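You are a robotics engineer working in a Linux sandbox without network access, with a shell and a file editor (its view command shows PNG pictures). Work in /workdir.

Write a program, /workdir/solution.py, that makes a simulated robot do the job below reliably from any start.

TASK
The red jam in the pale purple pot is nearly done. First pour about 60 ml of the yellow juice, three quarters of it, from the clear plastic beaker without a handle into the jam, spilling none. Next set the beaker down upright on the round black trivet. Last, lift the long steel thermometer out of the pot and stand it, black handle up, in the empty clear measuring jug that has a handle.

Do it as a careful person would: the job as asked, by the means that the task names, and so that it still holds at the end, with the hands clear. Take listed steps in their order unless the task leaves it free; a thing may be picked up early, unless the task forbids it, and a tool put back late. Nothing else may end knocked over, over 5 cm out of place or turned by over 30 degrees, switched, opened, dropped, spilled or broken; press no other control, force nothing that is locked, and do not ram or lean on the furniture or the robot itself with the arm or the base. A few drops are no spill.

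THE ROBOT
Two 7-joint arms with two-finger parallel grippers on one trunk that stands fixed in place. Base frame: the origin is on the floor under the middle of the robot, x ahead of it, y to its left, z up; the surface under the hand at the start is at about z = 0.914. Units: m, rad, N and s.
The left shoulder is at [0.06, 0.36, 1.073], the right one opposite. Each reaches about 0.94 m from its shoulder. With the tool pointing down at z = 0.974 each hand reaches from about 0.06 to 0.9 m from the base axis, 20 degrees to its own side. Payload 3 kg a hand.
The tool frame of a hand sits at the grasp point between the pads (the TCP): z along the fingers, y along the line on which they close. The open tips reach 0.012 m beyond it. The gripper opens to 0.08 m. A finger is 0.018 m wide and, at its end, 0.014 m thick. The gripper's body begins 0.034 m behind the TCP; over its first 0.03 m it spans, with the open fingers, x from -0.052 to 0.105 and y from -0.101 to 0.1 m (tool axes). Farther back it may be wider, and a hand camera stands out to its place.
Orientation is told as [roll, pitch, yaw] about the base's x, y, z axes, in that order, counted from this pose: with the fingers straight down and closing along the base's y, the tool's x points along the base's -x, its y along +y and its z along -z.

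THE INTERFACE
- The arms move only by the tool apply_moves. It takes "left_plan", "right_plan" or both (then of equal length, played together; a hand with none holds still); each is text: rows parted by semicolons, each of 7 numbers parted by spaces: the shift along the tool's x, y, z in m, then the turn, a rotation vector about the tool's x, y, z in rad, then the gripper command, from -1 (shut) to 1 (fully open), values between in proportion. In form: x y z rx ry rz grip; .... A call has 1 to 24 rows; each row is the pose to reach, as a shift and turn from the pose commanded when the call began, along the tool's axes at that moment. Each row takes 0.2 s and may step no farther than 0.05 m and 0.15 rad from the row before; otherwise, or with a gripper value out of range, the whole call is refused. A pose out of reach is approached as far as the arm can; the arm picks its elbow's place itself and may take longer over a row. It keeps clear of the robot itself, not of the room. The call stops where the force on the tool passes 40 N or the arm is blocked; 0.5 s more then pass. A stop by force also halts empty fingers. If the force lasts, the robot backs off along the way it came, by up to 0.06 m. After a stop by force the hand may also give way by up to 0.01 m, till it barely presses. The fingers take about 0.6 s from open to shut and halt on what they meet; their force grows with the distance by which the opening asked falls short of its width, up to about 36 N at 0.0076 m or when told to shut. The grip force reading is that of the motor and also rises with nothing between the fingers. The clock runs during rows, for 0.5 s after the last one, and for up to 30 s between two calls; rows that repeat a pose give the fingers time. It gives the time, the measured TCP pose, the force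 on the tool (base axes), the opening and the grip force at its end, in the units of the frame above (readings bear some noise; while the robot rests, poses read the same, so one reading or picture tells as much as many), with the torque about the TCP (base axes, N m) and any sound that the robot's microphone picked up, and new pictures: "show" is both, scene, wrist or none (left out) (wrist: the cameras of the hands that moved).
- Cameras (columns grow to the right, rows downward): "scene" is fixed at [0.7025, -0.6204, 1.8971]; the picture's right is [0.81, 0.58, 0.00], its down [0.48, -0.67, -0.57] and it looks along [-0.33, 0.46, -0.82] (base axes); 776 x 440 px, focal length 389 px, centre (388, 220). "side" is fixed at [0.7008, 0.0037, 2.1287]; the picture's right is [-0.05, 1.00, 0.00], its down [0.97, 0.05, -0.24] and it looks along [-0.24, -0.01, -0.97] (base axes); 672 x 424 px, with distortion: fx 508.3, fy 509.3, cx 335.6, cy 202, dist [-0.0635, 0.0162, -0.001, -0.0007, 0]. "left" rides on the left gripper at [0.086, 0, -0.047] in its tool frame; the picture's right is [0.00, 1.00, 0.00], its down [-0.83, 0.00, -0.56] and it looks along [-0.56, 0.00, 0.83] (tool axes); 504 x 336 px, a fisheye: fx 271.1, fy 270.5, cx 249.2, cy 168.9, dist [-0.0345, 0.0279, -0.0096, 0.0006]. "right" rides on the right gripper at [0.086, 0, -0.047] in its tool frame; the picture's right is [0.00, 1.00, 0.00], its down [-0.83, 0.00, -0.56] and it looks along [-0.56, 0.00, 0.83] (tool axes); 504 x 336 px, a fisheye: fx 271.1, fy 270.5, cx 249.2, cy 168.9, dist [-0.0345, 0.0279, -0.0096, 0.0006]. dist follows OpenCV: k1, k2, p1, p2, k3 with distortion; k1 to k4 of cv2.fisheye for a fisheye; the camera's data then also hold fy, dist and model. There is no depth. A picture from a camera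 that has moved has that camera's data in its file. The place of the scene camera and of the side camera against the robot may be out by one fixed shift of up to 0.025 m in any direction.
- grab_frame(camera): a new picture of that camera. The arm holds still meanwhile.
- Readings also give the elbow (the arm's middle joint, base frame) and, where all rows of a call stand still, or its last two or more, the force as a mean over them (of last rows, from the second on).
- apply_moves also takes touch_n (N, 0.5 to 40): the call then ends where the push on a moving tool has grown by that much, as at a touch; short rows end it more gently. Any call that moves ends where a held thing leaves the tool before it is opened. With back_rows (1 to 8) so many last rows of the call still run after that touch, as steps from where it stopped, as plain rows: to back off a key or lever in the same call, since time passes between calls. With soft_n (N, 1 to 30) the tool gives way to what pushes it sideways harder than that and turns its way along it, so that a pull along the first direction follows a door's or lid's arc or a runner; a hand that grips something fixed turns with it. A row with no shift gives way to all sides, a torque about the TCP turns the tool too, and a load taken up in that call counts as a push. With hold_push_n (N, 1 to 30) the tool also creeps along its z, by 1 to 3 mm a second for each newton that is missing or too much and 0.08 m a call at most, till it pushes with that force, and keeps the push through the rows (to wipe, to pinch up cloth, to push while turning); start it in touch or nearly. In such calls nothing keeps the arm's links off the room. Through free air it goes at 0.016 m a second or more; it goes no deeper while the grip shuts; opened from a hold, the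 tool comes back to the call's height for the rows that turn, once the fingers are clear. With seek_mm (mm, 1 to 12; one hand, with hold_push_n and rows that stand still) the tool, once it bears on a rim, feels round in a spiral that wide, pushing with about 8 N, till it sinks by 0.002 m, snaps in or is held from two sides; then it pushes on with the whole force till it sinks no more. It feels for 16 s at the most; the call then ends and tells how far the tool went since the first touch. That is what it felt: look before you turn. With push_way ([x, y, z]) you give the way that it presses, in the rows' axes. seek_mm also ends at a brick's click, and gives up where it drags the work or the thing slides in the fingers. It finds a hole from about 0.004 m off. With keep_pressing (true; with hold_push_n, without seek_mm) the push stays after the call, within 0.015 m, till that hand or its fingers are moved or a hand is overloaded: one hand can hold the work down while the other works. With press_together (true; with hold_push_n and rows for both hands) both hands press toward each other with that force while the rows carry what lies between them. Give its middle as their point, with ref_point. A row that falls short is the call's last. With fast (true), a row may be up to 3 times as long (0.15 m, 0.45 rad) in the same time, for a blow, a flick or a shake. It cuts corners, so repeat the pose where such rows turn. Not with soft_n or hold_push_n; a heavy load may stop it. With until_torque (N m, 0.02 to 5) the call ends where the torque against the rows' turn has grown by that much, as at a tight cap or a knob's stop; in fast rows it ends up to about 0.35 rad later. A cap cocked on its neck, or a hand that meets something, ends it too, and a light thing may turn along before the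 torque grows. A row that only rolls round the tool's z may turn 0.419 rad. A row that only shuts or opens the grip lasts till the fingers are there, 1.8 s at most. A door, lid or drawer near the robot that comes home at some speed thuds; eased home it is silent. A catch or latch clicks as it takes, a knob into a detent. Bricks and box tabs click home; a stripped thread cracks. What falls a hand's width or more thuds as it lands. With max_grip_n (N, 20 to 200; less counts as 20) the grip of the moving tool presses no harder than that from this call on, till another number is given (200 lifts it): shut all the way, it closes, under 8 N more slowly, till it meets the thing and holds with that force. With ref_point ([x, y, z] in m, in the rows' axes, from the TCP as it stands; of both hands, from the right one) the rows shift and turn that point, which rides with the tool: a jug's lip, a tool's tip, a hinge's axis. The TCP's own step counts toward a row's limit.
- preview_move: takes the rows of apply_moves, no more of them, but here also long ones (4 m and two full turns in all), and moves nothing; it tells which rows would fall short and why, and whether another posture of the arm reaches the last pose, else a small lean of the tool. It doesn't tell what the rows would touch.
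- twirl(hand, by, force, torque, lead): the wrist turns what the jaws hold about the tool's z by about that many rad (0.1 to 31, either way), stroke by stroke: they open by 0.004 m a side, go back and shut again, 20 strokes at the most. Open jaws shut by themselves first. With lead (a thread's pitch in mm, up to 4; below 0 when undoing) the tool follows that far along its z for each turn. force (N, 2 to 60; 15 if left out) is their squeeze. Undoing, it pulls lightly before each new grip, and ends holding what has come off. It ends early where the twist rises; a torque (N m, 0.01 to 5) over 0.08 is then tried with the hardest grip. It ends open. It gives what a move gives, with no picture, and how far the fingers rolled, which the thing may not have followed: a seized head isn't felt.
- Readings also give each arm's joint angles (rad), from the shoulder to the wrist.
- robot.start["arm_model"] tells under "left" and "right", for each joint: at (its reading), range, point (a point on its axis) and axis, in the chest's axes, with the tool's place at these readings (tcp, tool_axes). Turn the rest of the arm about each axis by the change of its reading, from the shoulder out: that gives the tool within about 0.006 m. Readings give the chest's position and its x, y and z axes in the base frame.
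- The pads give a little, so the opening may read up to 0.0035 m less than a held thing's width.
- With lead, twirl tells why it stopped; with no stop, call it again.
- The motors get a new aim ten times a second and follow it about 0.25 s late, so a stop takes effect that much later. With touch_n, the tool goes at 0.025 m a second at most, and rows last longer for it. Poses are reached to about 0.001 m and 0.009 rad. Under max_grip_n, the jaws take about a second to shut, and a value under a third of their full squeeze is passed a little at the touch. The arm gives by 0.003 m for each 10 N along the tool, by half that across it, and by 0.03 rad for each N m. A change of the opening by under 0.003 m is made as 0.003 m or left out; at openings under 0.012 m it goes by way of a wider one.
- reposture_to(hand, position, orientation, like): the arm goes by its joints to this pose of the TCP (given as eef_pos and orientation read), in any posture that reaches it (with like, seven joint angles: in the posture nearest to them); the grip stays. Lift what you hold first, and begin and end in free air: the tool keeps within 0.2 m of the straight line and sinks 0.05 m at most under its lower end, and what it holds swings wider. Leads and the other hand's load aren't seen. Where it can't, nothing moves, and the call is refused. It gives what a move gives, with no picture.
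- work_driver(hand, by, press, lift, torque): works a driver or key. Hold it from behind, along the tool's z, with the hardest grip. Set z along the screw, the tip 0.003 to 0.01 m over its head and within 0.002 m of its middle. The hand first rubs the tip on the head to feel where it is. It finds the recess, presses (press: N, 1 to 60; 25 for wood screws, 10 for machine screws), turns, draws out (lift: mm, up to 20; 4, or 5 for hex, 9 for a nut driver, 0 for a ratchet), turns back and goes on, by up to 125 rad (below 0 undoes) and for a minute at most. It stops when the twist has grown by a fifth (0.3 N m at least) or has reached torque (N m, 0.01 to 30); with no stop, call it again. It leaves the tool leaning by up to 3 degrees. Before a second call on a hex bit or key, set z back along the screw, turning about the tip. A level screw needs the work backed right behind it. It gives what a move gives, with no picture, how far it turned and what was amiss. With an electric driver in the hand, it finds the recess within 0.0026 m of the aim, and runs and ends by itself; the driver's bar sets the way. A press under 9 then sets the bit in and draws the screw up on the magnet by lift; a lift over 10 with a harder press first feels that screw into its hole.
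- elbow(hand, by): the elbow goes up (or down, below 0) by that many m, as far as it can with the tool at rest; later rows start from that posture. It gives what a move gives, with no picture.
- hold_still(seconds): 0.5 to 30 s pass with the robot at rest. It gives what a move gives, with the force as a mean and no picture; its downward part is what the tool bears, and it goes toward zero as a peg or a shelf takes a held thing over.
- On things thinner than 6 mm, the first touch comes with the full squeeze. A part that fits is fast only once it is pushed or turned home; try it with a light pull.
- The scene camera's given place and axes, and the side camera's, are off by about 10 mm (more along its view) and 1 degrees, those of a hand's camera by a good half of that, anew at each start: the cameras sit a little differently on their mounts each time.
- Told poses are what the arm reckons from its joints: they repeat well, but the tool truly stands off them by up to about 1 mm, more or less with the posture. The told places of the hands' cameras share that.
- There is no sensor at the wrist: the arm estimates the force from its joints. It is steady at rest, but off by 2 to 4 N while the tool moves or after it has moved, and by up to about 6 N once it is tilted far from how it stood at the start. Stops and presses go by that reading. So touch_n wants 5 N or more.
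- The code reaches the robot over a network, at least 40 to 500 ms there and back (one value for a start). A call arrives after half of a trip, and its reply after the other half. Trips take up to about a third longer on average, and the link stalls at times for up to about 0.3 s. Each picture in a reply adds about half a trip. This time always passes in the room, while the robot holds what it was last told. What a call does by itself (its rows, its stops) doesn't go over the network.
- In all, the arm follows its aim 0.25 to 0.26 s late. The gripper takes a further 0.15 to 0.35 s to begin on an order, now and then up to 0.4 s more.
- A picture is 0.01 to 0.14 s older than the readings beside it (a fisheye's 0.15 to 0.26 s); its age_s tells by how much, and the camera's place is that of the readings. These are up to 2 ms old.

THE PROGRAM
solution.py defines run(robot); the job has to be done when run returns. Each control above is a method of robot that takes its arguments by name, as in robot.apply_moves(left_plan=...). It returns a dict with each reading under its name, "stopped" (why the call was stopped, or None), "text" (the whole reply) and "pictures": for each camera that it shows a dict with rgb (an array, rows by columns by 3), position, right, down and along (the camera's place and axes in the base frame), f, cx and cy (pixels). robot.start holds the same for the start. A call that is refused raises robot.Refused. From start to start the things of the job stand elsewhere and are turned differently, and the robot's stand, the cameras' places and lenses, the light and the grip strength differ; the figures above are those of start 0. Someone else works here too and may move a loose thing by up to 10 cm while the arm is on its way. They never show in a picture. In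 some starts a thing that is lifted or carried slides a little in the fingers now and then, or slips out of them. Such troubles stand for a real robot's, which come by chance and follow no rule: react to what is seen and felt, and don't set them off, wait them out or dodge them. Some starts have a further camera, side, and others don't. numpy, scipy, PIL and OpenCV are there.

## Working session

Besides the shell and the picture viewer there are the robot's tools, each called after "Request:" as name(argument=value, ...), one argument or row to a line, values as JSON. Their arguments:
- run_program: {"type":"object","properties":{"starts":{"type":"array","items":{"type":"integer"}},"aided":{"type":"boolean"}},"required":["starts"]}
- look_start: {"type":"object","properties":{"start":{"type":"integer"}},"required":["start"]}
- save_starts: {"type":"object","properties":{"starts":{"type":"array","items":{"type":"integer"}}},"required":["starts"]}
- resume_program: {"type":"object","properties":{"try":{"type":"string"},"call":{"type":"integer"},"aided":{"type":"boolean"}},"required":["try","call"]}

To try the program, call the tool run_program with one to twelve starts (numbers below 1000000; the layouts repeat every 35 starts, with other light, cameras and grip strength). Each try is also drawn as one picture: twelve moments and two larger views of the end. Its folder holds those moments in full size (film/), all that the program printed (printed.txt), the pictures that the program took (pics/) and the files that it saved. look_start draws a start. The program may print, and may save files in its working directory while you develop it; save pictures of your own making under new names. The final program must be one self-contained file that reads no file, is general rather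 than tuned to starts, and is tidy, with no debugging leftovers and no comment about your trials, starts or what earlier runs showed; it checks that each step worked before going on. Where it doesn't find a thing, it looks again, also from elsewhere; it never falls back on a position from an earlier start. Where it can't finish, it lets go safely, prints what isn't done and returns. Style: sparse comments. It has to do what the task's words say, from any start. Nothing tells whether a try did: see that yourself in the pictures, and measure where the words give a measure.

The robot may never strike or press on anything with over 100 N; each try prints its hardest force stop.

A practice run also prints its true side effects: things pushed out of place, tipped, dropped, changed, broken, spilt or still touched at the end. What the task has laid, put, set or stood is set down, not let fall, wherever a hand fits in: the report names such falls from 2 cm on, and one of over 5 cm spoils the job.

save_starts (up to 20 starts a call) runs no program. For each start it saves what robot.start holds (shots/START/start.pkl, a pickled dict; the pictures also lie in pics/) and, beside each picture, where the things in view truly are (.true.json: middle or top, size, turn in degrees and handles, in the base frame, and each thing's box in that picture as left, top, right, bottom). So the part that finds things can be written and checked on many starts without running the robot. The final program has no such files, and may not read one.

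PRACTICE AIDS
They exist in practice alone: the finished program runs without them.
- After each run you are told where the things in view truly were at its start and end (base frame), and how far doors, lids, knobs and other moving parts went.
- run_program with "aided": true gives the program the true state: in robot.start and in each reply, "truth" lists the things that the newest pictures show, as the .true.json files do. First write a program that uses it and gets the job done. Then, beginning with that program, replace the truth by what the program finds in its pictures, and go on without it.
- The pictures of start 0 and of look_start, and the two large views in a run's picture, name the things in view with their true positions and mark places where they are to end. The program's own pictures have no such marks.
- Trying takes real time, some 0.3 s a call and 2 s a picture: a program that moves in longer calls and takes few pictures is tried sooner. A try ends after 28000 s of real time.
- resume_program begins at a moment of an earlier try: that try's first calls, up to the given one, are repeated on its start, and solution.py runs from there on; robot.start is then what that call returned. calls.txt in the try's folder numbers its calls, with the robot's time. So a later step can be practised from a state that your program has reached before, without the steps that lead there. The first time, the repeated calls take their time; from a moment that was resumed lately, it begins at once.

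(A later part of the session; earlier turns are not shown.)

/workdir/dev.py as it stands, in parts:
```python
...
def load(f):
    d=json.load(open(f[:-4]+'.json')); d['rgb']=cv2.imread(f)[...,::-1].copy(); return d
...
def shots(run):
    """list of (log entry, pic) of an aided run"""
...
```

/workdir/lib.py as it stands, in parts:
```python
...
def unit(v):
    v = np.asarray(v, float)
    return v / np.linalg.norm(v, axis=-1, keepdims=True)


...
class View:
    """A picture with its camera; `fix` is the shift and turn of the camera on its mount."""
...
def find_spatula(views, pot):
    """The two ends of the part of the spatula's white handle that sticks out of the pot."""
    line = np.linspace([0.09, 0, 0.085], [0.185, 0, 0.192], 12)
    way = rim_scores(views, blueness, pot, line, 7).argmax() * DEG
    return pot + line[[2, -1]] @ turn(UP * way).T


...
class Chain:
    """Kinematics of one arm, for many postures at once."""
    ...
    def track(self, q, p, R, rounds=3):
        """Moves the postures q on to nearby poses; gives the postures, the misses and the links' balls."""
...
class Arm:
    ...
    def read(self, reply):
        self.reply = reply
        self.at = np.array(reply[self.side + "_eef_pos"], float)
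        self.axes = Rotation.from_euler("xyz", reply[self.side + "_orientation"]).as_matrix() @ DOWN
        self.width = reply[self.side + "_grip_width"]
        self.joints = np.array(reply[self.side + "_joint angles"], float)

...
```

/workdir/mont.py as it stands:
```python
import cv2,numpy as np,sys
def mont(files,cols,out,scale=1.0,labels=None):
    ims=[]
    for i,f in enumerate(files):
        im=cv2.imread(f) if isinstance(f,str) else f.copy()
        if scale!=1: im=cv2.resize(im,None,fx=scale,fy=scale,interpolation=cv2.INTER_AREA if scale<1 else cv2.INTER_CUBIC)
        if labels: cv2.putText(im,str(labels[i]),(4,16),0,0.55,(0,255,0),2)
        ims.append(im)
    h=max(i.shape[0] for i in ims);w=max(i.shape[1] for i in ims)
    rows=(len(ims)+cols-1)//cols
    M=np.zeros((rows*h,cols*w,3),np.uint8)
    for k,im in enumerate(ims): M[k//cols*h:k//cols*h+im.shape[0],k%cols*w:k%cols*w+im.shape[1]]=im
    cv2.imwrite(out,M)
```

```bash
cd /workdir; cat parts/b_view.py parts/c_fit.py parts/c_juice.py parts/c_find.py; cat dev.py ed.py t31.py
```

```text
class View:
    """A picture with its camera; `fix` is the shift and turn of the camera on its mount."""

    def __init__(self, pic, fix=None):
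        self.pic, self.rgb = pic, np.asarray(pic["rgb"])
        self.h, self.w = self.rgb.shape[:2]
        self.f = np.array([pic["f"], pic.get("fy", pic["f"])], float)
        self.c = np.array([pic["cx"], pic["cy"]], float)
        self.k = np.array(pic.get("dist", [0, 0, 0, 0, 0]), float)
        self.fisheye = pic.get("model") == "fisheye"
        self.told_at = np.array(pic["position"], float)
        self.told_axes = Rotation.from_matrix(np.stack([pic["right"], pic["down"], pic["along"]], 1)).as_matrix()
        self.mount(np.zeros(6) if fix is None else fix)

    def mount(self, fix):
        self.at = self.told_at + self.told_axes @ fix[:3]
        self.axes = self.told_axes @ turn(fix[3:6])
        return self

    def bend(self, t):
        k, s = self.k, t * t
        if self.fisheye:
            return t * (1 + s * (k[0] + s * (k[1] + s * (k[2] + s * k[3]))))
        s = np.minimum(s, 1.5)
        return t * (1 + s * (k[0] + s * k[1]))

    def project(self, points):
        q = (np.asarray(points, float) - self.at) @ self.axes
        r = np.hypot(q[..., 0], q[..., 1]) + 1e-12
        t = np.minimum(np.arctan2(r, q[..., 2]), 1.4)
        return q[..., :2] * (self.bend(t if self.fisheye else np.tan(t)) / r)[..., None] * self.f + self.c

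    def rays(self, uv):
        m = (np.asarray(uv, float) - self.c) / self.f
        r = np.linalg.norm(m, axis=-1) + 1e-12
        t = r.copy()
        for _ in range(6):
            t = t + r - self.bend(t)
        t = t if self.fisheye else np.arctan(t)
        return np.concatenate([m * (np.sin(t) / r)[..., None], np.cos(t)[..., None]], -1) @ self.axes.T

    def on_level(self, uv, z):
        d = self.rays(uv)
        return self.at + d * ((z - self.at[2]) / np.minimum(d[..., 2], -1e-3))[..., None]

    def inside(self, uv, margin=2):
        u, v = uv[..., 0], uv[..., 1]
        return (u > margin) & (v > margin) & (u < self.w - 1 - margin) & (v < self.h - 1 - margin)

    def sample(self, image, points):
        uv = self.project(points).astype(np.float32)
        flat = uv.reshape(-1, 2)
        grid = np.resize(flat, (-(-len(flat) // 1000), 1000, 2))
        out = cv2.remap(image, grid, None, cv2.INTER_LINEAR, borderMode=cv2.BORDER_REPLICATE)
        out = out.reshape((-1,) + image.shape[2:])[:len(flat)]
        return out.reshape(uv.shape[:-1] + image.shape[2:]), self.inside(uv)


def level_grid(middle, half, step, z):
    xs = middle[0] + np.arange(-half[0], half[0] + step / 2, step)
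    ys = middle[1] + np.arange(-half[1], half[1] + step / 2, step)
    X, Y = np.meshgrid(xs, ys, indexing="ij")
    return np.stack([X, Y, np.full_like(X, z)], -1)


def softened(errors):
    return np.sign(errors) * np.sqrt(np.log1p(errors * errors))


def counter_matches(a, b, step=0.002, reach=14, half=11):
    """Pixel pairs of the same specks of the counter in two views."""
    grid = level_grid((a.at + b.at) / 2 + [0.08, 0, 0], (0.36, 0.42), step, TOP)
    flat = []
    for v in (a, b):
        grey, ok = v.sample(cv2.cvtColor(v.rgb, cv2.COLOR_RGB2GRAY).astype(np.float32), grid)
        ok &= (v.at[2] - TOP) / np.linalg.norm(grid - v.at, axis=-1) > 0.55
        grey = np.log(grey + 8)
        flat.append((cv2.GaussianBlur(grey, (0, 0), 0.9) - cv2.GaussianBlur(grey, (0, 0), 4), ok))
    (A, oka), (B, okb) = flat
    m = half + reach
    pa, pb = [], []
    for i in range(m, A.shape[0] - m, 16):
        for j in range(m, A.shape[1] - m, 16):
            box = np.s_[i - half:i + half + 1, j - half:j + half + 1]
            if not (oka[box].all() and okb[box].all()):
                continue
            score = cv2.matchTemplate(B[i - m:i + m + 1, j - m:j + m + 1], A[box], cv2.TM_CCOEFF_NORMED)
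            r, c = np.unravel_index(score.argmax(), score.shape)
            if score[r, c] < 0.72 or min(r, c) < 1 or max(r, c) >= 2 * reach:
                continue
            rest = score.copy()
            rest[max(r - 2, 0):r + 3, max(c - 2, 0):c + 3] = 0
            if rest.max() > 0.8 * score[r, c]:
                continue
            shift = [k - reach + 0.5 * (s[0] - s[2]) / (s[0] - 2 * s[1] + s[2] - 1e-9)
                     for k, s in ((r, score[r - 1:r + 2, c]), (c, score[r, c - 1:c + 2]))]
            pa.append(grid[i, j])
            pb.append(grid[i, j] + step * np.r_[shift, 0])
    if len(pa) < 6:
        return None
    return a.project(pa), b.project(pb)


def find_mount(views, fix=np.zeros(6)):
    """The camera's shift and turn on its mount that make the counter's specks agree in all views."""
    prior = np.array([0.005] * 3 + [0.01] * 3)
    for reach in (14, 5):
        for v in views:
            v.mount(fix)
        pairs = [(a, b, counter_matches(a, b, reach=reach)) for i, a in enumerate(views) for b in views[i + 1:i + 4]]
        pairs = [p for p in pairs if p[2] is not None]

        def misfit(x):
            for v in views:
                v.mount(x * prior)
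            gaps = [(a.on_level(ua, TOP) - b.on_level(ub, TOP))[:, :2].ravel() for a, b, (ua, ub) in pairs]
            return np.r_[softened(np.concatenate(gaps + [[]]) / (0.00014 * reach)) * 0.5, x]

        fix = least_squares(misfit, fix / prior).x * prior
    for v in views:
        v.mount(fix)
    return fix


def pixels(image, uv):
    uv = np.asarray(uv, np.float32)
    return cv2.remap(image, uv, None, cv2.INTER_LINEAR, borderMode=cv2.BORDER_REPLICATE)


def log_colour(view, blur=0.7):
    return np.log(cv2.GaussianBlur(view.rgb.astype(np.float32), (0, 0), blur) + 6)


def darkness(view):
    return -np.log(cv2.GaussianBlur(view.rgb.max(-1).astype(np.float32), (0, 0), 0.6) + 10)


def greyness(view):
    r, g, b = np.moveaxis(log_colour(view, 1.0), -1, 0)
    return b - r


def haze(view):
    """Greyness where the counter shows, bare or through clear plastic; not a number on and beside all else."""
    grey = greyness(view)
    counter, ok = view.sample(grey, level_grid((0.52, 0), (0.14, 0.75), 0.01, TOP))
    extra = cv2.GaussianBlur(grey, (0, 0), 1.5) - np.percentile(counter[ok], 35) if ok.any() else grey
    solid = cv2.morphologyEx(((extra > 0.52) | (extra < -0.3)).astype(np.uint8), cv2.MORPH_OPEN, np.ones((4, 4)))
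    return np.where(cv2.dilate(solid, np.ones((9, 9))), np.float32(np.nan), grey)


def blueness(view):
    return log_colour(view)[..., 2]


def dimness(view):
    return -log_colour(view, 1.2)[..., 1]


def warmth(view):
    return -greyness(view)


def redness(view):
    r, g, b = np.moveaxis(log_colour(view), -1, 0)
    return r - g


def yellowness(view):
    r, g, b = np.moveaxis(log_colour(view), -1, 0)
    return (g - b) - 1.3 * (r - g)


def snap(view, image, uv, normal, reach, least):
    """Moves outline pixels along their normals to where the image falls; tells which of them found an edge."""
    steps = np.arange(-reach - 2, reach + 2.01, 0.5)
    line = pixels(image, uv[:, None] + steps[:, None] * normal[:, None])
    drop = (line[:, :-6] + line[:, 1:-5] + line[:, 2:-4] - line[:, 4:-2] - line[:, 5:-1] - line[:, 6:]) / 3
    steps, drop = steps[3:-3], np.nan_to_num(drop)
    k = np.clip((drop * np.exp(-0.35 * (steps / reach) ** 2)).argmax(1), 1, len(steps) - 2)
    a, b, c = (drop[np.arange(len(k)), k + i] for i in (-1, 0, 1))
    shift = steps[k] + 0.25 * np.clip((a - c) / np.minimum(a - 2 * b + c, -1e-6), -1, 1)
    return uv + normal * shift[:, None], view.inside(uv, 3) & (b > least) & (b >= a) & (b >= c)


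def fit_edges(shots, spread, reaches, least, x=None):
    """Fits x, which is about 0 +- spread, so that for each (view, image, outline) the pixels and outward normals
    outline(view, x) lie on the image's edges. Gives x and, for each view, the share of the outline that does."""
    spread = np.asarray(spread, float)
    x = 0 * spread if x is None else x

    def gaps(x):
        return [np.sum((outline(v, x)[0] - hit) * normal, 1)[ok] for (v, _, outline), (hit, ok, normal) in zip(shots, found)]

    for reach in reaches:
        found = []
        for v, image, outline in shots:
            uv, normal = outline(v, x)
            found.append((*snap(v, image, uv, normal, reach, least), normal))
        x = spread * least_squares(lambda y: np.r_[0.7 * softened(np.concatenate(gaps(y * spread)) / (0.3 * reach)), y],
                                   x / spread, max_nfev=12).x
    return x, [np.sum(np.abs(g) < 1.2) / len(f[1]) for g, f in zip(gaps(x), found)]


def tube_outline(view, line, radius):
    across = unit(np.cross(np.gradient(line, axis=-2), line - view.at)) * radius
    sides = view.project(line + across), view.project(line - across)
    normal = unit(sides[0] - sides[1] + 1e-9)
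    return np.concatenate(sides, -2), np.concatenate([normal, -normal], -2)


def circle_outline(view, middle, radius, angles=np.arange(0, 360, 4) * DEG):
    uv, outside = (view.project(middle + (radius + d) * heading(angles)) for d in (0, 0.001))
    normal = unit(np.gradient(uv, axis=0) + 1e-9)[:, ::-1] * [1, -1]
    return uv, normal * np.sign(np.sum(normal * (outside - uv), 1))[:, None]


def beaker_radius(height):
    return BEAKER_BORE + BEAKER_FLARE * (height - BEAKER_FLOOR)


def juice_ml(lean, level):
    """The volume under a level, counted from the middle of the foot, in a beaker that leans so."""
    step = (BEAKER_HEIGHT - BEAKER_FLOOR) / 200
    h = BEAKER_FLOOR + (np.arange(200) + 0.5) * step
    r = beaker_radius(h)
    k = np.clip((h * np.cos(lean) - level) / (r * np.sin(lean)), -1, 1)
    return 1e6 * step * np.sum(r * r * (np.arccos(k) - k * np.sqrt(1 - k * k)))


def juice_level(lean, ml):
    return brentq(lambda z: juice_ml(lean, z) - np.clip(ml, 1, 170), -0.05, 0.12, xtol=1e-10)


def tip_angle(ml):
    """How far the beaker has to lean for that much juice to stay in it."""
    def staying(lean):
        return juice_ml(lean, BEAKER_HEIGHT * np.cos(lean) - beaker_radius(BEAKER_HEIGHT) * np.sin(lean) + LIP_HEAD)

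    return brentq(lambda lean: staying(lean) - np.clip(ml, 2, 200), 40 * DEG, 89 * DEG)


def shore(view, foot, axis, ml):
    """The far edge of the juice's surface: along the wall and, in a tipped beaker, across the floor."""
    if axis[2] < np.cos(28 * DEG):
        return wedge(view, foot, axis, ml)
    level = juice_level(0.01, ml)
    return circle_outline(view, foot + axis * level, beaker_radius(level), bearing(foot - view.at) + np.linspace(-2, 2, 66))


def wedge(view, foot, axis, ml):
    lean, side = np.arccos(axis[2]), unit(np.cross(axis, UP))
    low = np.cross(axis, side)
    side = side * np.sign(side @ (foot - view.at))
    level = juice_level(lean, ml)
    wet = np.arccos(np.clip((BEAKER_FLOOR * np.cos(lean) - level) / (BEAKER_BORE * np.sin(lean)), -0.99, 0.98))
    a = wet * np.linspace(-0.25, 0.95, 44)[:, None]
    out = np.cos(a) * low + np.sin(a) * side
    base, rise = axis * BEAKER_FLOOR + BEAKER_BORE * out, axis + BEAKER_FLARE * out
    wall = base + rise * ((level - base[:, 2]) / rise[:, 2])[:, None]
    floor = axis * BEAKER_FLOOR + BEAKER_BORE * (np.cos(wet) * low + np.sin(wet) * np.linspace(0.9, -0.6, 22)[:, None] * side)
    lines = [view.project(foot + line) for line in (wall, floor)]
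    uv, normal = np.vstack(lines), unit(np.vstack([np.gradient(line, axis=0) for line in lines])[:, ::-1] * [1, -1])
    return uv, normal * np.sign(np.sum(normal * (uv - (lines[0][9] + lines[1][11]) / 2), 1))[:, None]


def edge_strength(view, image, uv, normal, cap):
    fall = pixels(image, (uv - 2 * normal)[None])[0] - pixels(image, (uv + 2 * normal)[None])[0]
    return np.mean(np.clip(fall, -cap, cap) * view.inside(uv)) / cap


def gauge(view, pose, held, ml, doubt):
    """Fits the juice in the held beaker, which is ml +- doubt. Gives the ml, the beaker's pose in the tool frame and how well they fit."""
    # Closing the image fills in the figures printed on the wall.
    image = cv2.morphologyEx(yellowness(view), cv2.MORPH_CLOSE, cv2.getStructuringElement(cv2.MORPH_ELLIPSE, (13, 13)))

    def shifted(x):
        return chained((x[:3], turn(x[3:6])), held)

    def outline(v, x):
        foot, axes = chained(pose, shifted(x))
        return shore(v, foot, axes[:, 2], ml + x[6])

    starts = [np.array([0, 0, z, 0, swing, 0, more]) for z in np.arange(-0.003, 0.025, 0.003)
              for swing in np.arange(-0.3, 0.31, 0.05) for more in np.linspace(-doubt, doubt, 2 * int(doubt / 4) + 1)]
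    starts.sort(key=lambda x: 4 * abs(x[2]) + 0.3 * abs(x[4]) - edge_strength(view, image, *outline(view, x), 0.12))
    spread = [0.0012, 0.0008, 0.008, 0.01, 0.08, 0.015, 2 * doubt]
    x, share = max((fit_edges([(view, image, outline)], spread, (5, 3, 2), 0.05, x) for x in starts[:4]),
                   key=lambda fit: fit[1][0] - 0.01 * np.sum((fit[0] / spread) ** 2))
    return ml + x[6], shifted(x), share[0]


def find_edge(views):
    """How far ahead the counter begins: there the bright yellowish stone sets in."""
    grid = level_grid((0.32, 0), (0.17, 0.7), 0.005, TOP)
    rise = np.zeros(len(grid) - 4)
    for v in views:
        colour, ok = v.sample(log_colour(v, 1.5), grid)
        stone = 2 * colour[..., 1] - colour[..., 2]
        rise += (np.clip(stone[4:] - stone[:-4], -0.4, 0.4) * (ok[4:] & ok[:-4])).sum(1)
    return grid[2 + np.convolve(rise, np.ones(3), "same").argmax(), 0, 0]


def circle_votes(view, image, grid, radius, faint, lowest):
    """For each middle on a level grid: how much of the circle round it is an edge where the image falls outward."""
    step = grid[1, 0, 0] - grid[0, 0, 0]
    value, ok = view.sample(image, grid)
    slope = np.nan_to_num(np.gradient(cv2.GaussianBlur(value, (3, 3), 0.7)))
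    weight = (ok & (view.project(grid)[..., 1] < lowest)) / np.sqrt(slope[0] ** 2 + slope[1] ** 2 + faint ** 2)
    n = int(radius / step) + 3
    out = np.mgrid[-n:n + 1, -n:n + 1] * step
    r = np.hypot(*out) + 1e-9
    band = np.exp(-0.5 * ((r - radius) / (0.6 * step)) ** 2)
    votes = -sum(cv2.filter2D(s * weight, -1, o / r * band / band.sum(), borderType=cv2.BORDER_CONSTANT) for s, o in zip(slope, out))
    return votes - np.maximum(cv2.GaussianBlur(votes, (0, 0), 0.02 / step), 0)


def find_round(views, circles, middle, half, lowest):
    """Finds a round thing within half of middle; circles are its (feature, radius, height, faintest edge).
    Gives its place and how strongly the best views agree."""
    border = max(c[1] for c in circles) + 0.01
    grids = [level_grid(middle, np.add(half, border), 0.003, middle[2] + c[2]) for c in circles]
    images = [[c[0](v) for c in circles] for v in views]
    votes = [np.mean([circle_votes(v, image, grid, c[1], c[3], lowest) for image, grid, c in zip(row, grids, circles)], 0)
             for v, row in zip(views, images)]
    votes = np.sort(votes, 0)[-3:].mean(0)
    votes[(np.abs(grids[0][..., :2] - middle[:2]) > half).any(-1)] = -1
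    best = np.unravel_index(votes.argmax(), votes.shape)
    place = at_height(grids[0][best], middle[2])
    shots = [(v, image, lambda v, x, c=c: circle_outline(v, place + np.r_[x, c[2]], c[1]))
             for v, row in zip(views, images) for image, c in zip(row, circles)]
    return place + np.r_[fit_edges(shots, [0.004, 0.004], (3, 2), 0.04)[0], 0], votes[best]


def beaker_circles(ml):
    level = juice_level(0.01, ml)
    return [(yellowness, beaker_radius(level), level, 0.03), (greyness, 0.0453, BEAKER_HEIGHT, 0.02), (warmth, 0.0415, BEAKER_HEIGHT, 0.02)]


POT_CIRCLES = [(blueness, 0.1377, 0.1214, 0.03), (redness, 0.1234, 0.0424, 0.03)]
TRIVET_CIRCLES = [(greyness, 0.089, 0.0144, 0.04), (darkness, 0.0904, 0.014, 0.04)]
JUG_CIRCLES = [(haze, 0.061, 0.144, 0.02), (haze, 0.0489, 0.006, 0.02)]


class Round:
    """A round thing on the counter. `sure` is the score from which it counts as seen."""

    def __init__(self, room, name, circles, reach, height, sure):
        self.room, self.name, self.circles, self.reach, self.height, self.sure = room, name, circles, reach, height, sure
        self.place, self.level = None, TOP

    def put(self, place):
        self.place = place
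        self.room.drums[self.name] = (place + UP * self.height, self.reach)

    def search(self, views, near=None, lowest=FINGER_ROW):
        if near is None:
            return find_round(views, self.circles, np.array([self.room.edge + 0.19, 0, self.level]), (0.19, 0.73), lowest)
        return find_round(views, self.circles, at_height(near, self.level), (0.13, 0.13), lowest)

    def find(self, views, near=None, lowest=FINGER_ROW):
        place, score = self.search(views, near, lowest)
        seen = score > self.sure * (0.6 if apart(place, self.place) < 0.008 else 1)
        if seen:
            self.put(place)
        return seen

    def stays(self, views, within):
        return apart(self.search(views, self.place, LAST_ROW)[0], self.place) < within


def rim_scores(views, feature, pot, shape, flank):
    """For each degree of bearing round the pot: how the points of shape (outward, sideways, up) stand out from both flanks."""
    points = pot + np.einsum("aij,kj->aki", turn(UP * np.arange(360)[:, None] * DEG), shape)
    score = 0
    for v in views:
        value, ok = v.sample(feature(v), points)
        value = np.where(ok & (v.project(points)[..., 1] < FINGER_ROW), value, np.nan)
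        lead = value - np.maximum(np.roll(value, flank, 0), np.roll(value, -flank, 0))
        score = score + np.clip(np.nan_to_num(lead), -0.1, 0.7).mean(1)
    return np.convolve(np.r_[score[-7:], score, score[:7]], np.hanning(15) / 7, "valid")


def handle_loop():
    """The middle line of the thermometer's black loop in its own frame: across, through and along the plate."""
    t = np.linspace(0, np.pi / 2, 7)[1:]
    half = np.r_[np.linspace([0.0133, 0.1], [0.0161, 0.1253], 8),
                 np.c_[0.0161 * np.abs(np.cos(t)) ** 0.83, 0.1253 + 0.013 * np.sin(t) ** 0.83]]
    across, along = np.r_[half, half[-2::-1] * [-1, 1]].T
    return np.c_[across, 0 * across, along]


def handle_block():
    return np.array([[a, 0, h] for a in (-0.011, 0, 0.011) for h in (0.07, 0.078, 0.086)])


def clipped_on(pot, way):
    """The thermometer's pose when it hangs on the rim at that bearing."""
    F = turn(UP * (way - np.pi / 2)) @ turn([-CLIP_LEAN, 0, 0])
    return pot + heading(way) * CLIP_RADIUS + 0.002 * F[:, 0] + UP * CLIP_HEIGHT, F


def find_clipped(views, pot):
    """The thermometer on the pot's rim: its plate hides the pale rim, its black handle stands above."""
    rim = [[r, t, z] for r, z in ((0.134, 0.121), (0.131, 0.116)) for t in np.linspace(-0.014, 0.014, 5)]
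    middle, F = clipped_on(np.zeros(3), 0)
    handle = middle + np.r_[handle_loop()[::3], handle_block()] @ F.T
    score = rim_scores(views, dimness, pot, rim, 22) + 1.5 * rim_scores(views, darkness, pot, handle, 17)
    return clipped_on(pot, score.argmax() * DEG), score.max()


def find_spatula(views, pot):
    """The two ends of the part of the spatula's white handle that sticks out of the pot."""
    line = np.linspace([0.09, 0, 0.085], [0.185, 0, 0.192], 12)
    way = rim_scores(views, blueness, pot, line, 7).argmax() * DEG
    return pot + line[[2, -1]] @ turn(UP * way).T


def fit_handle(views, pose, reaches):
    """Refines the thermometer's pose by its loop. Gives it and the share of the loop that each view shows there."""
    def moved(x):
        F = pose[1] @ turn(x[3:])
        return pose[0] + pose[1] @ (x[:3] + GRIP_HEIGHT * UP) - GRIP_HEIGHT * F[:, 2], F

    def outline(v, x):
        middle, F = moved(x)
        return tube_outline(v, middle + handle_loop() @ F.T, LOOP_RADIUS)

    x, shares = fit_edges([(v, darkness(v), outline) for v in views], [0.004, 0.003, 0.002, 0.02, 0.02, 0.05], reaches, 0.12)
    return moved(x), shares


def find_leaning(views, vessel, floor, rim, step):
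    """The thermometer standing in a vessel, its foot within radius `floor` and its plate leaning on radius `rim`.
    Gives its pose and the share of its loop that each view shows there."""
    feet = level_grid((0, 0), (floor, floor), step, JUG_FLOOR).reshape(-1, 3)
    feet = feet[np.hypot(feet[:, 0], feet[:, 1]) <= floor]
    up = unit([rim, 0, vessel.height] - feet)
    across = unit([0, 1, 0] - up * up[:, 1:2])
    axes = np.stack([across, np.cross(up, across), up], -1)
    black = np.r_[handle_loop()[::2], handle_block()[::2]]
    beside = np.array([[a, 0, h] for a in (-0.028, 0, 0.028) for h in (0.108, 0.122)])
    points = feet[:, None] + np.einsum("nij,kj->nki", axes, np.r_[black, beside] + FOOT_DEPTH * UP)
    ways = turn(UP * np.arange(0, 2 * np.pi, step / (rim + 0.1))[:, None])
    images, scores = [cv2.GaussianBlur(darkness(v), (0, 0), 1.5) for v in views], np.zeros((len(ways), len(feet)))
    for way, score in zip(ways, scores):
        for v, image in zip(views, images):
            dark, ok = v.sample(image, vessel.place + points @ way.T)
            lead = np.percentile(dark[:, :len(black)], 25, axis=1) - dark[:, len(black):].mean(1)
            score += np.clip(lead, 0, 1.2) * ok.all(1)
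    fits = []
    for k, i in zip(*np.unravel_index(np.argsort(-scores.ravel())[:24:4], scores.shape)):
        fits.append(fit_handle(views, (vessel.place + ways[k] @ (feet[i] + FOOT_DEPTH * up[i]), ways[k] @ axes[i]), (8, 5, 3, 2)))
    return max(fits, key=lambda fit: sum(fit[1]))
import glob,json,cv2,numpy as np,os
from mont import mont
def load(f):
    d=json.load(open(f[:-4]+'.json')); d['rgb']=cv2.imread(f)[...,::-1].copy(); return d
def pics(run,cam):
    r=glob.glob(f'runs/{run}*')[0]
    return [load(f) for f in sorted(glob.glob(f'{r}/pics/*_{cam}.png'))]
def canvas(v,s=3): return cv2.resize(v.rgb[...,::-1],None,fx=s,fy=s,interpolation=cv2.INTER_CUBIC)
def dots(im,v,P,s=3,col=(0,255,0),r=1):
    for u in v.project(np.asarray(P).reshape(-1,3)):
        cv2.circle(im,(int(round((u[0]+.5)*s-.5)),int(round((u[1]+.5)*s-.5))),r,col,-1)
def crop(im,v,P,half,s=3):
    u=(v.project(P)*s).astype(int); im=cv2.copyMakeBorder(im,half,half,half,half,0)
    u=np.clip(u,0,[v.w*s,v.h*s])
    return im[u[1]:u[1]+2*half,u[0]:u[0]+2*half]
def shots(run):
    """list of (log entry, pic) of an aided run"""
    r=glob.glob(f'runs/{run}')[0]
    f=glob.glob(f'{r}/**/log.json',recursive=True)[0]
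    L=json.load(open(f))
    fs=sorted(x for x in glob.glob(f'{r}/pics/*.png') if not os.path.basename(x).startswith('000_'))
    assert len(fs)==len(L),(len(fs),len(L))
    for e,f in zip(L,fs): e['file']=f; e['p']=np.array(e['p']); e['R']=np.array(e['R'])
    return L
def tagged(run,*tags): return [e for e in shots(run) if e['tag'] in tags]
def inhand(run):
    for e in shots(run):
        if e.get('held'):
            n='measuring beaker' if e['side']=='left' else 'jam thermometer'
            t=e['truth'].get(n)
            if not t: continue
            h=[np.array(x) for x in e['held']]
            c=h[0]+h[1]@([0,0,.051] if e['side']=='left' else [-.004,.0058,0])
            ax=e['R']@h[1][:,2]
            print(e['tag'][-30:],round(e['t']),'w%.1f'%(e['width']*1000),'true-held',np.round((e['R'].T@(np.array(t['centre'])-e['p'])-c)*1000,1),'tilt',t['tilt'],round(np.degrees(np.arccos(ax[2])),1))
def sub(f,a,b):
    f='parts/'+f; s=open(f).read(); assert s.count(a)==1,(f,a,s.count(a)); open(f,'w').write(s.replace(a,b))
def span(f,a,b,new):
    f='parts/'+f; s=open(f).read(); i=s.index(a); j=s.index(b,i) if b else len(s); open(f,'w').write(s[:i]+new+s[j:])
import sys,dev,glob,os,numpy as np,types
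S=types.ModuleType('S'); exec(open('lib.py').read()+open('parts/e_job.py').read(),S.__dict__)
for r in sorted(glob.glob('runs/'+sys.argv[1])):
    try: L=dev.shots(os.path.basename(r))
    except Exception: continue
    seq=[]
    for e in L:
        s=e['truth'].get('dotted spatula')
        if not s: continue
        k=(tuple(s['centre']),s['tilt'],s['yaw'])
        if not seq or k!=seq[-1][1]: seq.append((round(e['t']),k))
    e=[e for e in L if e['tag']=='pour/over_pot']
    if not e: continue
    e=e[0]
    pot=np.array(e['truth']['jam pot']['centre']); pot[2]=S.TOP
    foot,ax=S.chained((e['p'],e['R']),[np.array(h) for h in e['held']])
    way=S.bearing(ax[:,2]); lip=foot+ax@[-S.beaker_radius(.102),0,.102]
    c=np.array(seq[0][1][0]); b=S.bearing(c-pot); Rz=S.turn(-S.UP*b)
    print(r[5:],'t',round(e['t']),'lip in spatula frame',np.round(Rz@(lip-pot),3),'way',round(S.wrap(way-b)/S.DEG),[(t,np.round((np.array(k[0])-c)*1000).astype(int).tolist(),k[1]) for t,k in seq][:6])
```

```bash
cd /workdir; ls runs | tail -20; ls runs/023_start141 runs/023_start141/film; cat runs/023_start141/printed.txt; python3 t31.py '023_start141'; cat runs/023_start164/printed.txt; tail -8 runs/023_start164/calls.txt | cut -c1-300
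```

```text
019_start154
019_start155
020_start0
021_start141
022_start0
022_start141
022_start151
022_start154
022_start156
022_start157
023_start141
023_start156
023_start158
023_start159
023_start160
023_start161
023_start162
023_start163
023_start164
023_start165
runs/023_start141:
calls.txt
film
film.png
log.json
pics
printed.txt
solution.py

runs/023_start141/film:
00_0s.png
01_16s.png
02_30s.png
03_46s.png
04_66s.png
05_87s.png
06_100s.png
07_125s.png
08_150s.png
09_182s.png
10_204s.png
11_230s.png
p0.54(1); b0.43(2); t0.65(1); j0.39(1); p0.54(1); clip 63 3.5; b0.40(1); b0.48(1); b0.33(1); w4.5 t65
; p0.29(2); in10; ml 78.0 0.76 z-2 s-1; ml 19.8 0.65 z-3 s0; poured 58.3 t114
; t0.47(2); ml 19.8 0.58 z-2 s0; down True 2; b0.45(3); t0.68(1); j0.73(1); p0.34(1); clip 63 2.3; loop [0.8 0.8]; loop [0.6]; w38.4 t187; j0.27(1); down True 1; leaning [0.5] 12/11 (6); end t 230
023_start141 t 87 lip in spatula frame [-0.012  0.033  0.215] way -25 [(7, [0, 0, 0], 40), (87, [0, 0, 0], 41), (227, [18, 8, -11], 48)]
p0.58(0); b0.31(2); t0.71(0); j0.38(1); p0.65(0); clip 74 2.6; b0.41(1); b0.37(0); b0.30(0); w3.1 t65
; p0.25(2); in10; ml 79.5 0.76 z0 s-1; EXC pour Refused the controller broke the call off; the robot may have moved; Not done: pouring the juice, setting the beaker on the trivet, standing the thermometer in the jug (the controller broke the call off; the robot may have moved).
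EXC choose NoWay the left arm has no free way; What the hand holds couldn't be set down (the left arm has no free way).
end t 116
56 92.6 s hold_still
57 92.9 s grab_frame
58 94.9 s hold_still
59 95.2 s grab_frame
60 98.8 s apply_moves
61 104.3 s apply_moves
62 111.7 s apply_moves
63 116.5 s apply_moves
```

View /workdir/runs/023_start141/film.png

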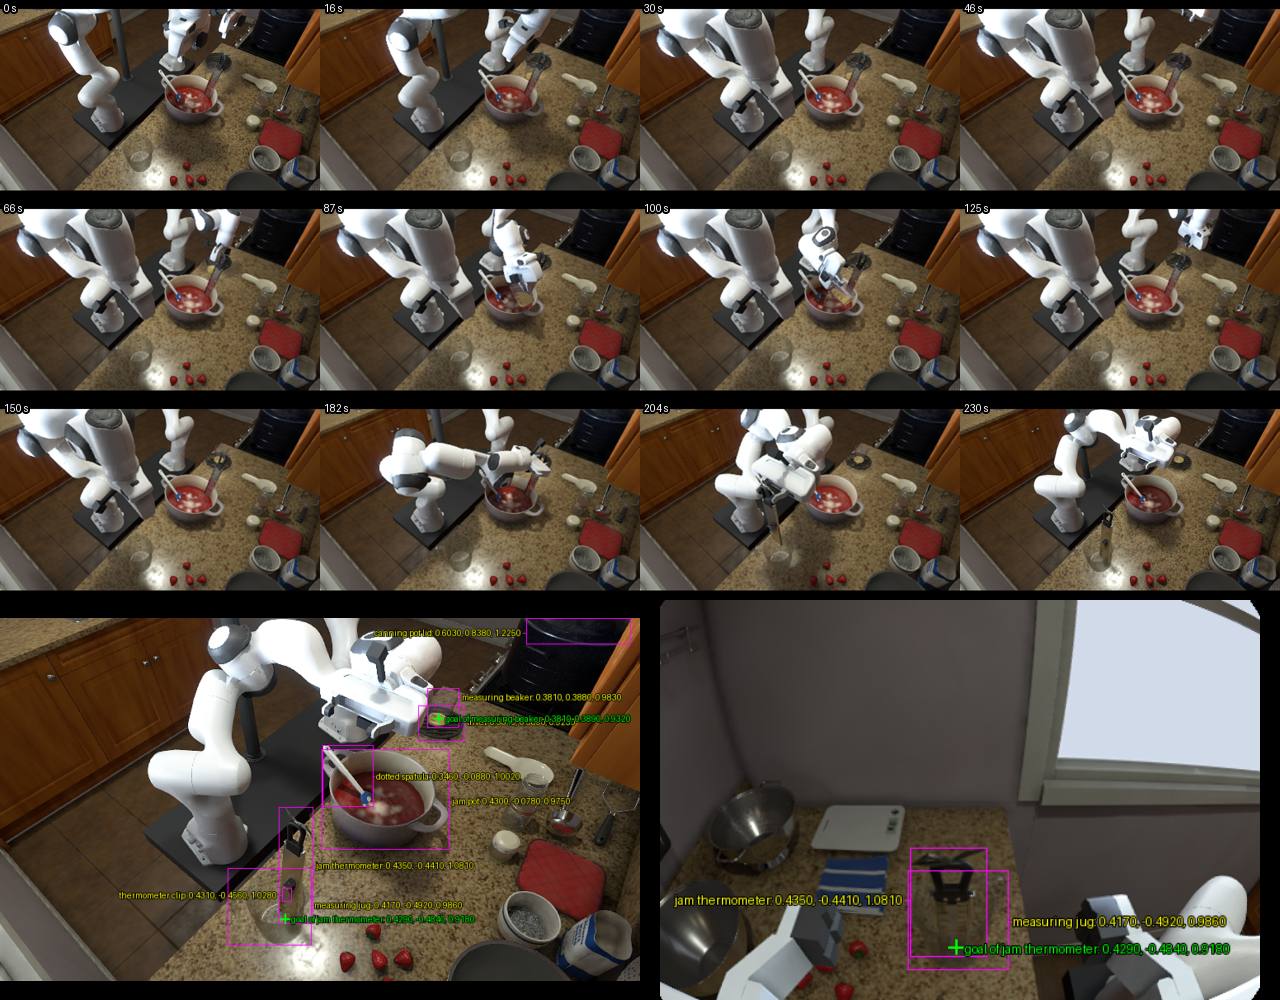

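```bash
cd /workdir; tail -32 runs/023_start141/calls.txt | cut -c1-200; python3 - <<'E'
import dev,numpy as np
for e in dev.shots('023_start141'):
    s=e['truth'].get('dotted spatula')
    print(e['tag'][-40:],round(e['t']),np.round(e['p'],3),np.round(e['q'],2),s and (s['centre'],s['tilt']))
E
```

```text
94 162.1 s preview_move
95 164.8 s apply_moves
96 166.2 s hold_still
97 166.5 s grab_frame
98 167.3 s preview_move
99 170.9 s apply_moves
100 174.5 s apply_moves
101 175.8 s hold_still
102 176.1 s grab_frame
103 179.8 s apply_moves
104 181.9 s apply_moves
105 184.8 s apply_moves
106 187.3 s apply_moves
107 187.9 s preview_move
108 192.3 s apply_moves
109 196.7 s apply_moves
110 197.9 s hold_still
111 198.2 s grab_frame
112 199.0 s preview_move
113 203.8 s apply_moves
114 208.8 s apply_moves
115 211.6 s apply_moves
116 212.9 s apply_moves
117 217.4 s apply_moves
118 218.6 s apply_moves
119 220.2 s apply_moves
120 222.0 s apply_moves
121 225.8 s apply_moves
122 227.1 s hold_still
123 227.4 s grab_frame
124 228.3 s preview_move
125 230.3 s apply_moves
survey 7 [0.42 0.46 1.31] [ 0.37 -0.61 -0.46  1.96 -0.15  1.71 -1.35] ([0.324, -0.096, 1.015], 40)
survey 12 [0.42 0.48 1.31] [ 0.06 -0.28 -0.26  1.7  -0.15  2.06 -0.22] ([0.324, -0.096, 1.015], 40)
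survey 16 [ 0.45 -0.14  1.33] [ 0.23 -0.09  0.2   1.47  0.15  2.02  0.47] ([0.324, -0.096, 1.015], 40)
survey 21 [ 0.42 -0.2   1.33] [ 0.06 -0.44  0.21  1.84  0.2   1.77  1.33] ([0.324, -0.096, 1.015], 40)
survey 26 [ 0.42 -0.48  1.31] [ 0.09 -0.28 -0.28  1.7  -0.15  2.06 -0.22] ([0.324, -0.096, 1.015], 40)
survey 31 [ 0.42 -0.46  1.31] [ 0.39 -0.62 -0.46  1.97 -0.17  1.7  -1.34] ([0.324, -0.096, 1.015], 40)
survey 36 [0.45 0.14 1.33] [ 0.28 -0.1   0.16  1.47  0.14  2.02  0.48] ([0.324, -0.096, 1.015], 40)
survey 41 [0.42 0.2  1.33] [ 0.16 -0.44  0.14  1.84  0.17  1.76  1.36] ([0.324, -0.096, 1.015], 40)
pour/take_beaker/sight 50 [0.435 0.23  1.11 ] [ 0.15 -0.38 -0.03  2.38  0.48  1.39  1.02] ([0.324, -0.096, 1.015], 40)
pour/take_beaker 55 [0.418 0.247 1.051] [ 0.27 -0.52  0.    2.65  0.1   1.    0.22] ([0.324, -0.096, 1.015], 40)
pour/take_beaker 60 [0.419 0.243 0.991] [ 0.28 -0.42  0.01  2.74  0.12  0.81  0.21] ([0.324, -0.096, 1.015], 40)
pour/over_pot 87 [ 0.52  -0.128  1.168] [ 0.87  0.08 -0.    1.92 -0.65  0.65 -0.54] ([0.324, -0.096, 1.015], 41)
pour/over_pot 89 [ 0.42 -0.46  1.31] [ 0.39 -0.62 -0.46  1.97 -0.17  1.7  -1.34] ([0.324, -0.096, 1.015], 41)
pour/read_juice 91 [ 0.52  -0.128  1.168] [ 0.87  0.08 -0.    1.92 -0.65  0.65 -0.54] ([0.324, -0.096, 1.015], 41)
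pour/read_juice 109 [ 0.517 -0.127  1.165] [ 0.86  0.05  0.    1.98 -0.89  0.58 -0.33] ([0.324, -0.096, 1.015], 41)
set_beaker_down/sight 126 [0.417 0.376 1.076] [ 0.63 -0.66 -0.58  2.56 -0.38  1.27 -1.62] ([0.324, -0.096, 1.015], 41)
set_beaker_down/read_juice 129 [0.417 0.376 1.076] [ 0.63 -0.66 -0.58  2.56 -0.38  1.27 -1.62] ([0.324, -0.096, 1.015], 41)
set_beaker_down/sight 144 [0.38  0.354 1.128] [ 0.48 -0.69 -0.13  2.57 -0.57  1.5  -1.06] ([0.324, -0.096, 1.015], 41)
set_beaker_down 146 [0.38  0.354 1.128] [ 0.48 -0.69 -0.13  2.57 -0.57  1.5  -1.06] ([0.324, -0.096, 1.015], 41)
stand_thermometer/sight 154 [ 0.43  -0.454  1.2  ] [ 0.36 -0.62 -0.26  2.36 -0.68  1.5  -1.34] ([0.324, -0.096, 1.015], 41)
ter/take_thermometer/inspect_thermometer 161 [0.431 0.013 1.319] [ 0.46 -0.19  0.3   1.69  0.01  1.45  0.23] ([0.324, -0.096, 1.015], 41)
ter/take_thermometer/inspect_thermometer 166 [ 0.497 -0.026  1.319] [ 0.46 -0.06  0.13  1.53  0.16  1.56 -0.98] ([0.324, -0.096, 1.015], 41)
stand_thermometer/take_thermometer 176 [ 0.472 -0.     1.21 ] [ 1.79 -0.63 -1.16  2.56 -0.56 -0.27 -3.27] ([0.324, -0.096, 1.015], 41)
stand_thermometer/sight 198 [ 0.428 -0.087  1.376] [-1.29 -1.08  1.22  1.29 -0.14  2.07 -1.86] ([0.324, -0.096, 1.015], 41)
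stand_thermometer/in_jug 227 [ 0.427 -0.3    1.217] [-0.93 -1.24  1.25  2.39 -0.44  1.35 -1.54] ([0.342, -0.088, 1.004], 48)
```

```bash
cd /workdir; cat t30.py; cat fake.py | head -60; ls runs/023_start141/pics | tail -5
```

```text
import dev,pickle,numpy as np,sys
src=open('lib.py').read()+open('parts/e_job.py').read()
import types; S=types.ModuleType('S'); exec(src,S.__dict__)
run=sys.argv[1]; n=int(run.split('start')[1])%35
st=pickle.load(open(f'shots/{n}/start.pkl','rb'))
ch=S.Chain(st['arm_model']['left'],np.array(st['chest position']))
L=dev.shots(run)
views=[S.View(dev.load(e['file']),np.array(e['fix'])) for e in L if e['tag']=='survey']
fx={e['side']:np.array(e['fix']) for e in L}
views=[S.View(dev.load(e['file']),fx[e['side']]) for e in L if e['tag']=='survey']
e=[e for e in L if e['tag']=='pour/over_pot'][0]
pot=np.array(e['truth']['jam pot']['centre']); pot[2]=S.TOP
a,b=S.find_spatula(views,pot); print('rod',a,b, e['truth']['dotted spatula'])
held=[np.array(h) for h in e['held']]
foot,ax=S.chained((e['p'],e['R']),held)
way=S.bearing(ax[:,2]); lip0=foot+ax@[-S.beaker_radius(.102),0,.102]
lip=lip0-S.UP*.102*(np.cos(51*S.DEG)-np.cos(72*S.DEG)); print('lip',lip-pot,way/S.DEG)
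room=S.Room(); room.edge=.34; room.rods['s']=(a,b,.02)
class A: width=.003; load=[]
balls=S.Arm.hand(A)
q=np.array(e['q'])[None]
def rodgap(P,r):
    s=np.clip((P-a)@(b-a)/((b-a)@(b-a)),0,1); return np.linalg.norm(P-a-s[:,None]*(b-a),axis=1)-r
for lean in range(45,86,5):
    p,R=S.chained(S.tipped(lip,way,lean*S.DEG),S.inverse(held))
    q,off,body=ch.track(q,p[None],R[None])
    g1=rodgap(p+balls[:,:3]@R.T,balls[:,3]); g2=rodgap(body[0],ch.radii)
    print(lean,np.round(p,3),np.round(q[0],2),'hand',g1.argmin(),round(g1.min(),3),'body',g2.argmin(),round(g2.min(),3))
print([ (x['tag'],np.round(x['q'],2)) for x in L if x['tag']=='pour/read_juice'])
import pickle,json,numpy as np,glob,sys
from scipy.spatial.transform import Rotation
class Refused(Exception): pass
class Fake:
    Refused=Refused
    def __init__(s,n,S):
        s.S=S
        s.start=pickle.load(open(f'shots/{n}/start.pkl','rb'))
        T={}
        for f in glob.glob(f'shots/{n}/pics/*.true.json'):
            d=json.load(open(f))
            for t in (d if isinstance(d,list) else d['things']): T.setdefault(t['name'],{}).update(t)
        s.truth=list(T.values())
        s.start['truth']=s.truth
        s.state=dict(s.start); s.t=0
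        s.ch={k:S.Chain(s.start['arm_model'][k],np.array(s.start['chest position'])) for k in('left','right')}
        s.q={k:np.array(s.start[k+'_joint angles']) for k in s.ch}
        s.cmd={k:(np.array(s.start[k+'_eef_pos']),Rotation.from_euler('xyz',s.start[k+'_orientation']).as_matrix()@S.DOWN) for k in s.ch}
        s.w={k:.08 for k in s.ch}
    def rep(s,text=''):
        r=dict(t=s.t,stopped=None,text=text,truth=s.truth,pictures={})
        for k in s.ch:
            r[k+'_eef_pos']=s.cmd[k][0]; r[k+'_orientation']=Rotation.from_matrix(s.cmd[k][1]@s.S.DOWN).as_euler('xyz')
            r[k+'_grip_width']=s.w[k]; r[k+'_joint angles']=s.q[k]; r[k+'_wrist_force']=[0,0,0]
        return r
    def apply_moves(s,left_plan=None,right_plan=None,**o):
        text=''
        for k,pl in(('left',left_plan),('right',right_plan)):
            if not pl: continue
            rows=np.array([[float(v) for v in r.split()] for r in pl.split(';')])
            assert len(rows)<=24
            p0,R0=s.cmd[k]; last=(p0,R0)
            for r in rows:
                p,R=p0+R0@r[:3],R0@s.S.turn(r[3:6])
                assert np.linalg.norm(p-last[0])<=.05 and np.linalg.norm(s.S.rotvec(R@last[1].T))<=.15
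                q,miss,_=s.ch[k].track(s.q[k][None],p[None],R[None],5); s.q[k]=q[0]; last=(p,R); s.t+=.2
                if miss[0]>.01: text='out of reach'
            s.cmd[k]=last; s.w[k]=max((rows[-1,6]+1)*.04,.003 if k=='left' else .006)
        s.t+=.7
        return s.rep(text)
    def preview_move(s,**k): return dict(text='fine')
    def hold_still(s,seconds): s.t+=seconds; return s.rep()
    def grab_frame(s,camera): return dict(truth=s.truth,pictures={})
EDGES={0:.34,3:.24,4:.34,12:.34,13:.29,15:.29,16:.34,17:.29,26:.29,31:.29,33:.39}
_init=Fake.__init__
def init(s,n,S):
    _init(s,n,S); j=[t for t in s.truth if t['name']=='jar lid']
    s.edge=j[0]['centre'][0]-.455 if j else EDGES[n%35]
Fake.__init__=init
126_right.png
137_right.json
137_right.png
151_right.json
151_right.png
```

View /workdir/runs/023_start141/film/11_230s.png

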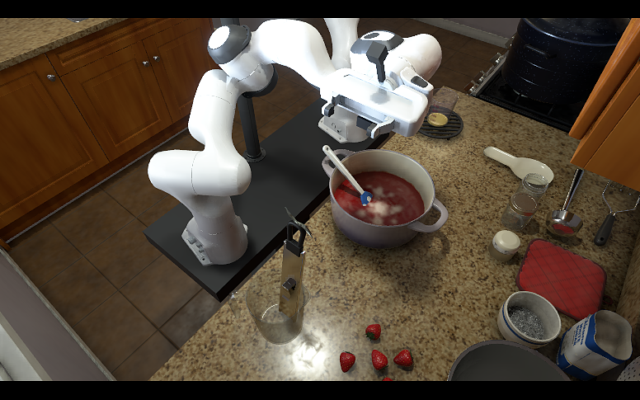

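```bash
cd /workdir; cat > t35.py <<'E'
import dev,pickle,numpy as np,sys
src=open('lib.py').read()+open('parts/e_job.py').read()
import types; S=types.ModuleType('S'); exec(src,S.__dict__)
run=sys.argv[1]; n=int(run.split('start')[1])%35
st=pickle.load(open(f'shots/{n}/start.pkl','rb'))
ch=S.Chain(st['arm_model']['right'],np.array(st['chest position']))
L=dev.shots(run)
fx={e['side']:np.array(e['fix']) for e in L}
views=[S.View(dev.load(e['file']),fx[e['side']]) for e in L if e['tag']=='survey']
e=L[0]
pot=np.array(L[10]['truth']['jam pot']['centre']); pot[2]=S.TOP
a,b=S.find_spatula(views,pot); print('rod',a,b, L[10]['truth']['dotted spatula'])
vi=[S.View(dev.load(e['file']),fx[e['side']]) for e in L if e['tag'].endswith('inspect_thermometer')]
print('second',S.find_spatula(vi,pot))
def rodgap(P,r):
    s=np.clip((P-a)@(b-a)/((b-a)@(b-a)),0,1); return np.linalg.norm(P-a-s[:,None]*(b-a),axis=1)-r
e=L[-1]
q=np.array(e['q'])[None]; p,R=e['p'],e['R']
z=S.unit(R[:,2]*[1,1,0])
for k,d in enumerate([0*z,.06*z-S.UP*.04,.12*z-S.UP*.04]):
    q,off,body=ch.track(q,(p+d)[None],R[None],8)
    g=rodgap(body[0],ch.radii); print(k,np.round(q,2),g.argmin(),round(g.min(),3),np.round(body[0][g.argmin()],3))
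print(np.round(body[0],3))
E
python3 t35.py 023_start141; python3 -c "
import pickle,numpy as np
st=pickle.load(open('shots/1/start.pkl','rb'))
m=st['arm_model']['right']
for k in m: print(k,np.round(m[k],3).tolist())
"
```

```text
rod [ 0.32435699 -0.09662771  1.01845455] [ 0.24781057 -0.11012491  1.106     ] {'name': 'dotted spatula', 'centre': [0.324, -0.096, 1.015], 'size': [0.052, 0.01, 0.25], 'yaw': 100.0, 'tilt': 40, 'foot_top_z': [0.916, 1.114]}
second [[0.4787008  0.0175807  1.01845455]
 [0.51398824 0.08683621 1.106     ]]
0 [[-0.93 -1.24  1.25  2.39 -0.44  1.35 -1.54]] 10 0.009 [ 0.261 -0.074  1.157]
1 [[-0.95 -1.23  1.26  2.55 -0.45  1.19 -1.46]] 10 -0.025 [ 0.259 -0.122  1.132]
2 [[-1.01 -1.23  1.2   2.64 -0.53  1.03 -1.43]] 12 0.013 [ 0.196 -0.129  1.146]
[[-0.097 -0.107  1.179]
 [-0.019 -0.233  1.126]
 [-0.027 -0.075  1.207]
 [ 0.273 -0.172  1.205]
 [ 0.205 -0.131  1.215]
 [ 0.138 -0.089  1.226]
 [ 0.07  -0.048  1.236]
 [ 0.35  -0.215  1.264]
 [ 0.331 -0.211  1.125]
 [ 0.282 -0.174  1.274]
 [ 0.263 -0.17   1.136]
 [ 0.215 -0.133  1.285]
 [ 0.196 -0.129  1.146]
 [ 0.341 -0.213  1.194]
 [ 0.384 -0.212  1.188]]
at [0.209, -0.252, 0.133, 1.589, 0.032, 1.8, 0.345]
range [[-2.862, 2.862], [-1.728, 1.728], [-2.862, 2.862], [0.105, 3.037], [-2.862, 2.862], [-0.576, 3.124], [-3.648, 2.077]]
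point [[0.06, -0.36, 0.0], [0.06, -0.36, 0.0], [-0.017, -0.376, 0.306], [0.058, -0.349, 0.326], [0.391, -0.226, 0.495], [0.391, -0.226, 0.495], [0.474, -0.197, 0.388]]
axis [[0.0, 0.0, 1.0], [-0.208, 0.978, 0.0], [-0.244, -0.052, 0.968], [-0.332, 0.943, -0.033], [0.916, 0.33, 0.23], [-0.339, 0.941, -0.002], [0.003, -0.001, -1.0]]Traceback (most recent call last):
  File "<string>", line 5, in <module>
    for k in m: print(k,np.round(m[k],3).tolist())
                        ~~~~~~~~^^^^^^^^
    return _wrapfunc(a, 'round', decimals=decimals, out=out)
    return _wrapit(obj, method, *args, **kwds)
    result = getattr(arr, method)(*args, **kwds)
numpy._core._exceptions._UFuncOutputCastingError: Cannot cast ufunc 'multiply' output from dtype('float64') to dtype('bool') with casting rule 'same_kind'
```

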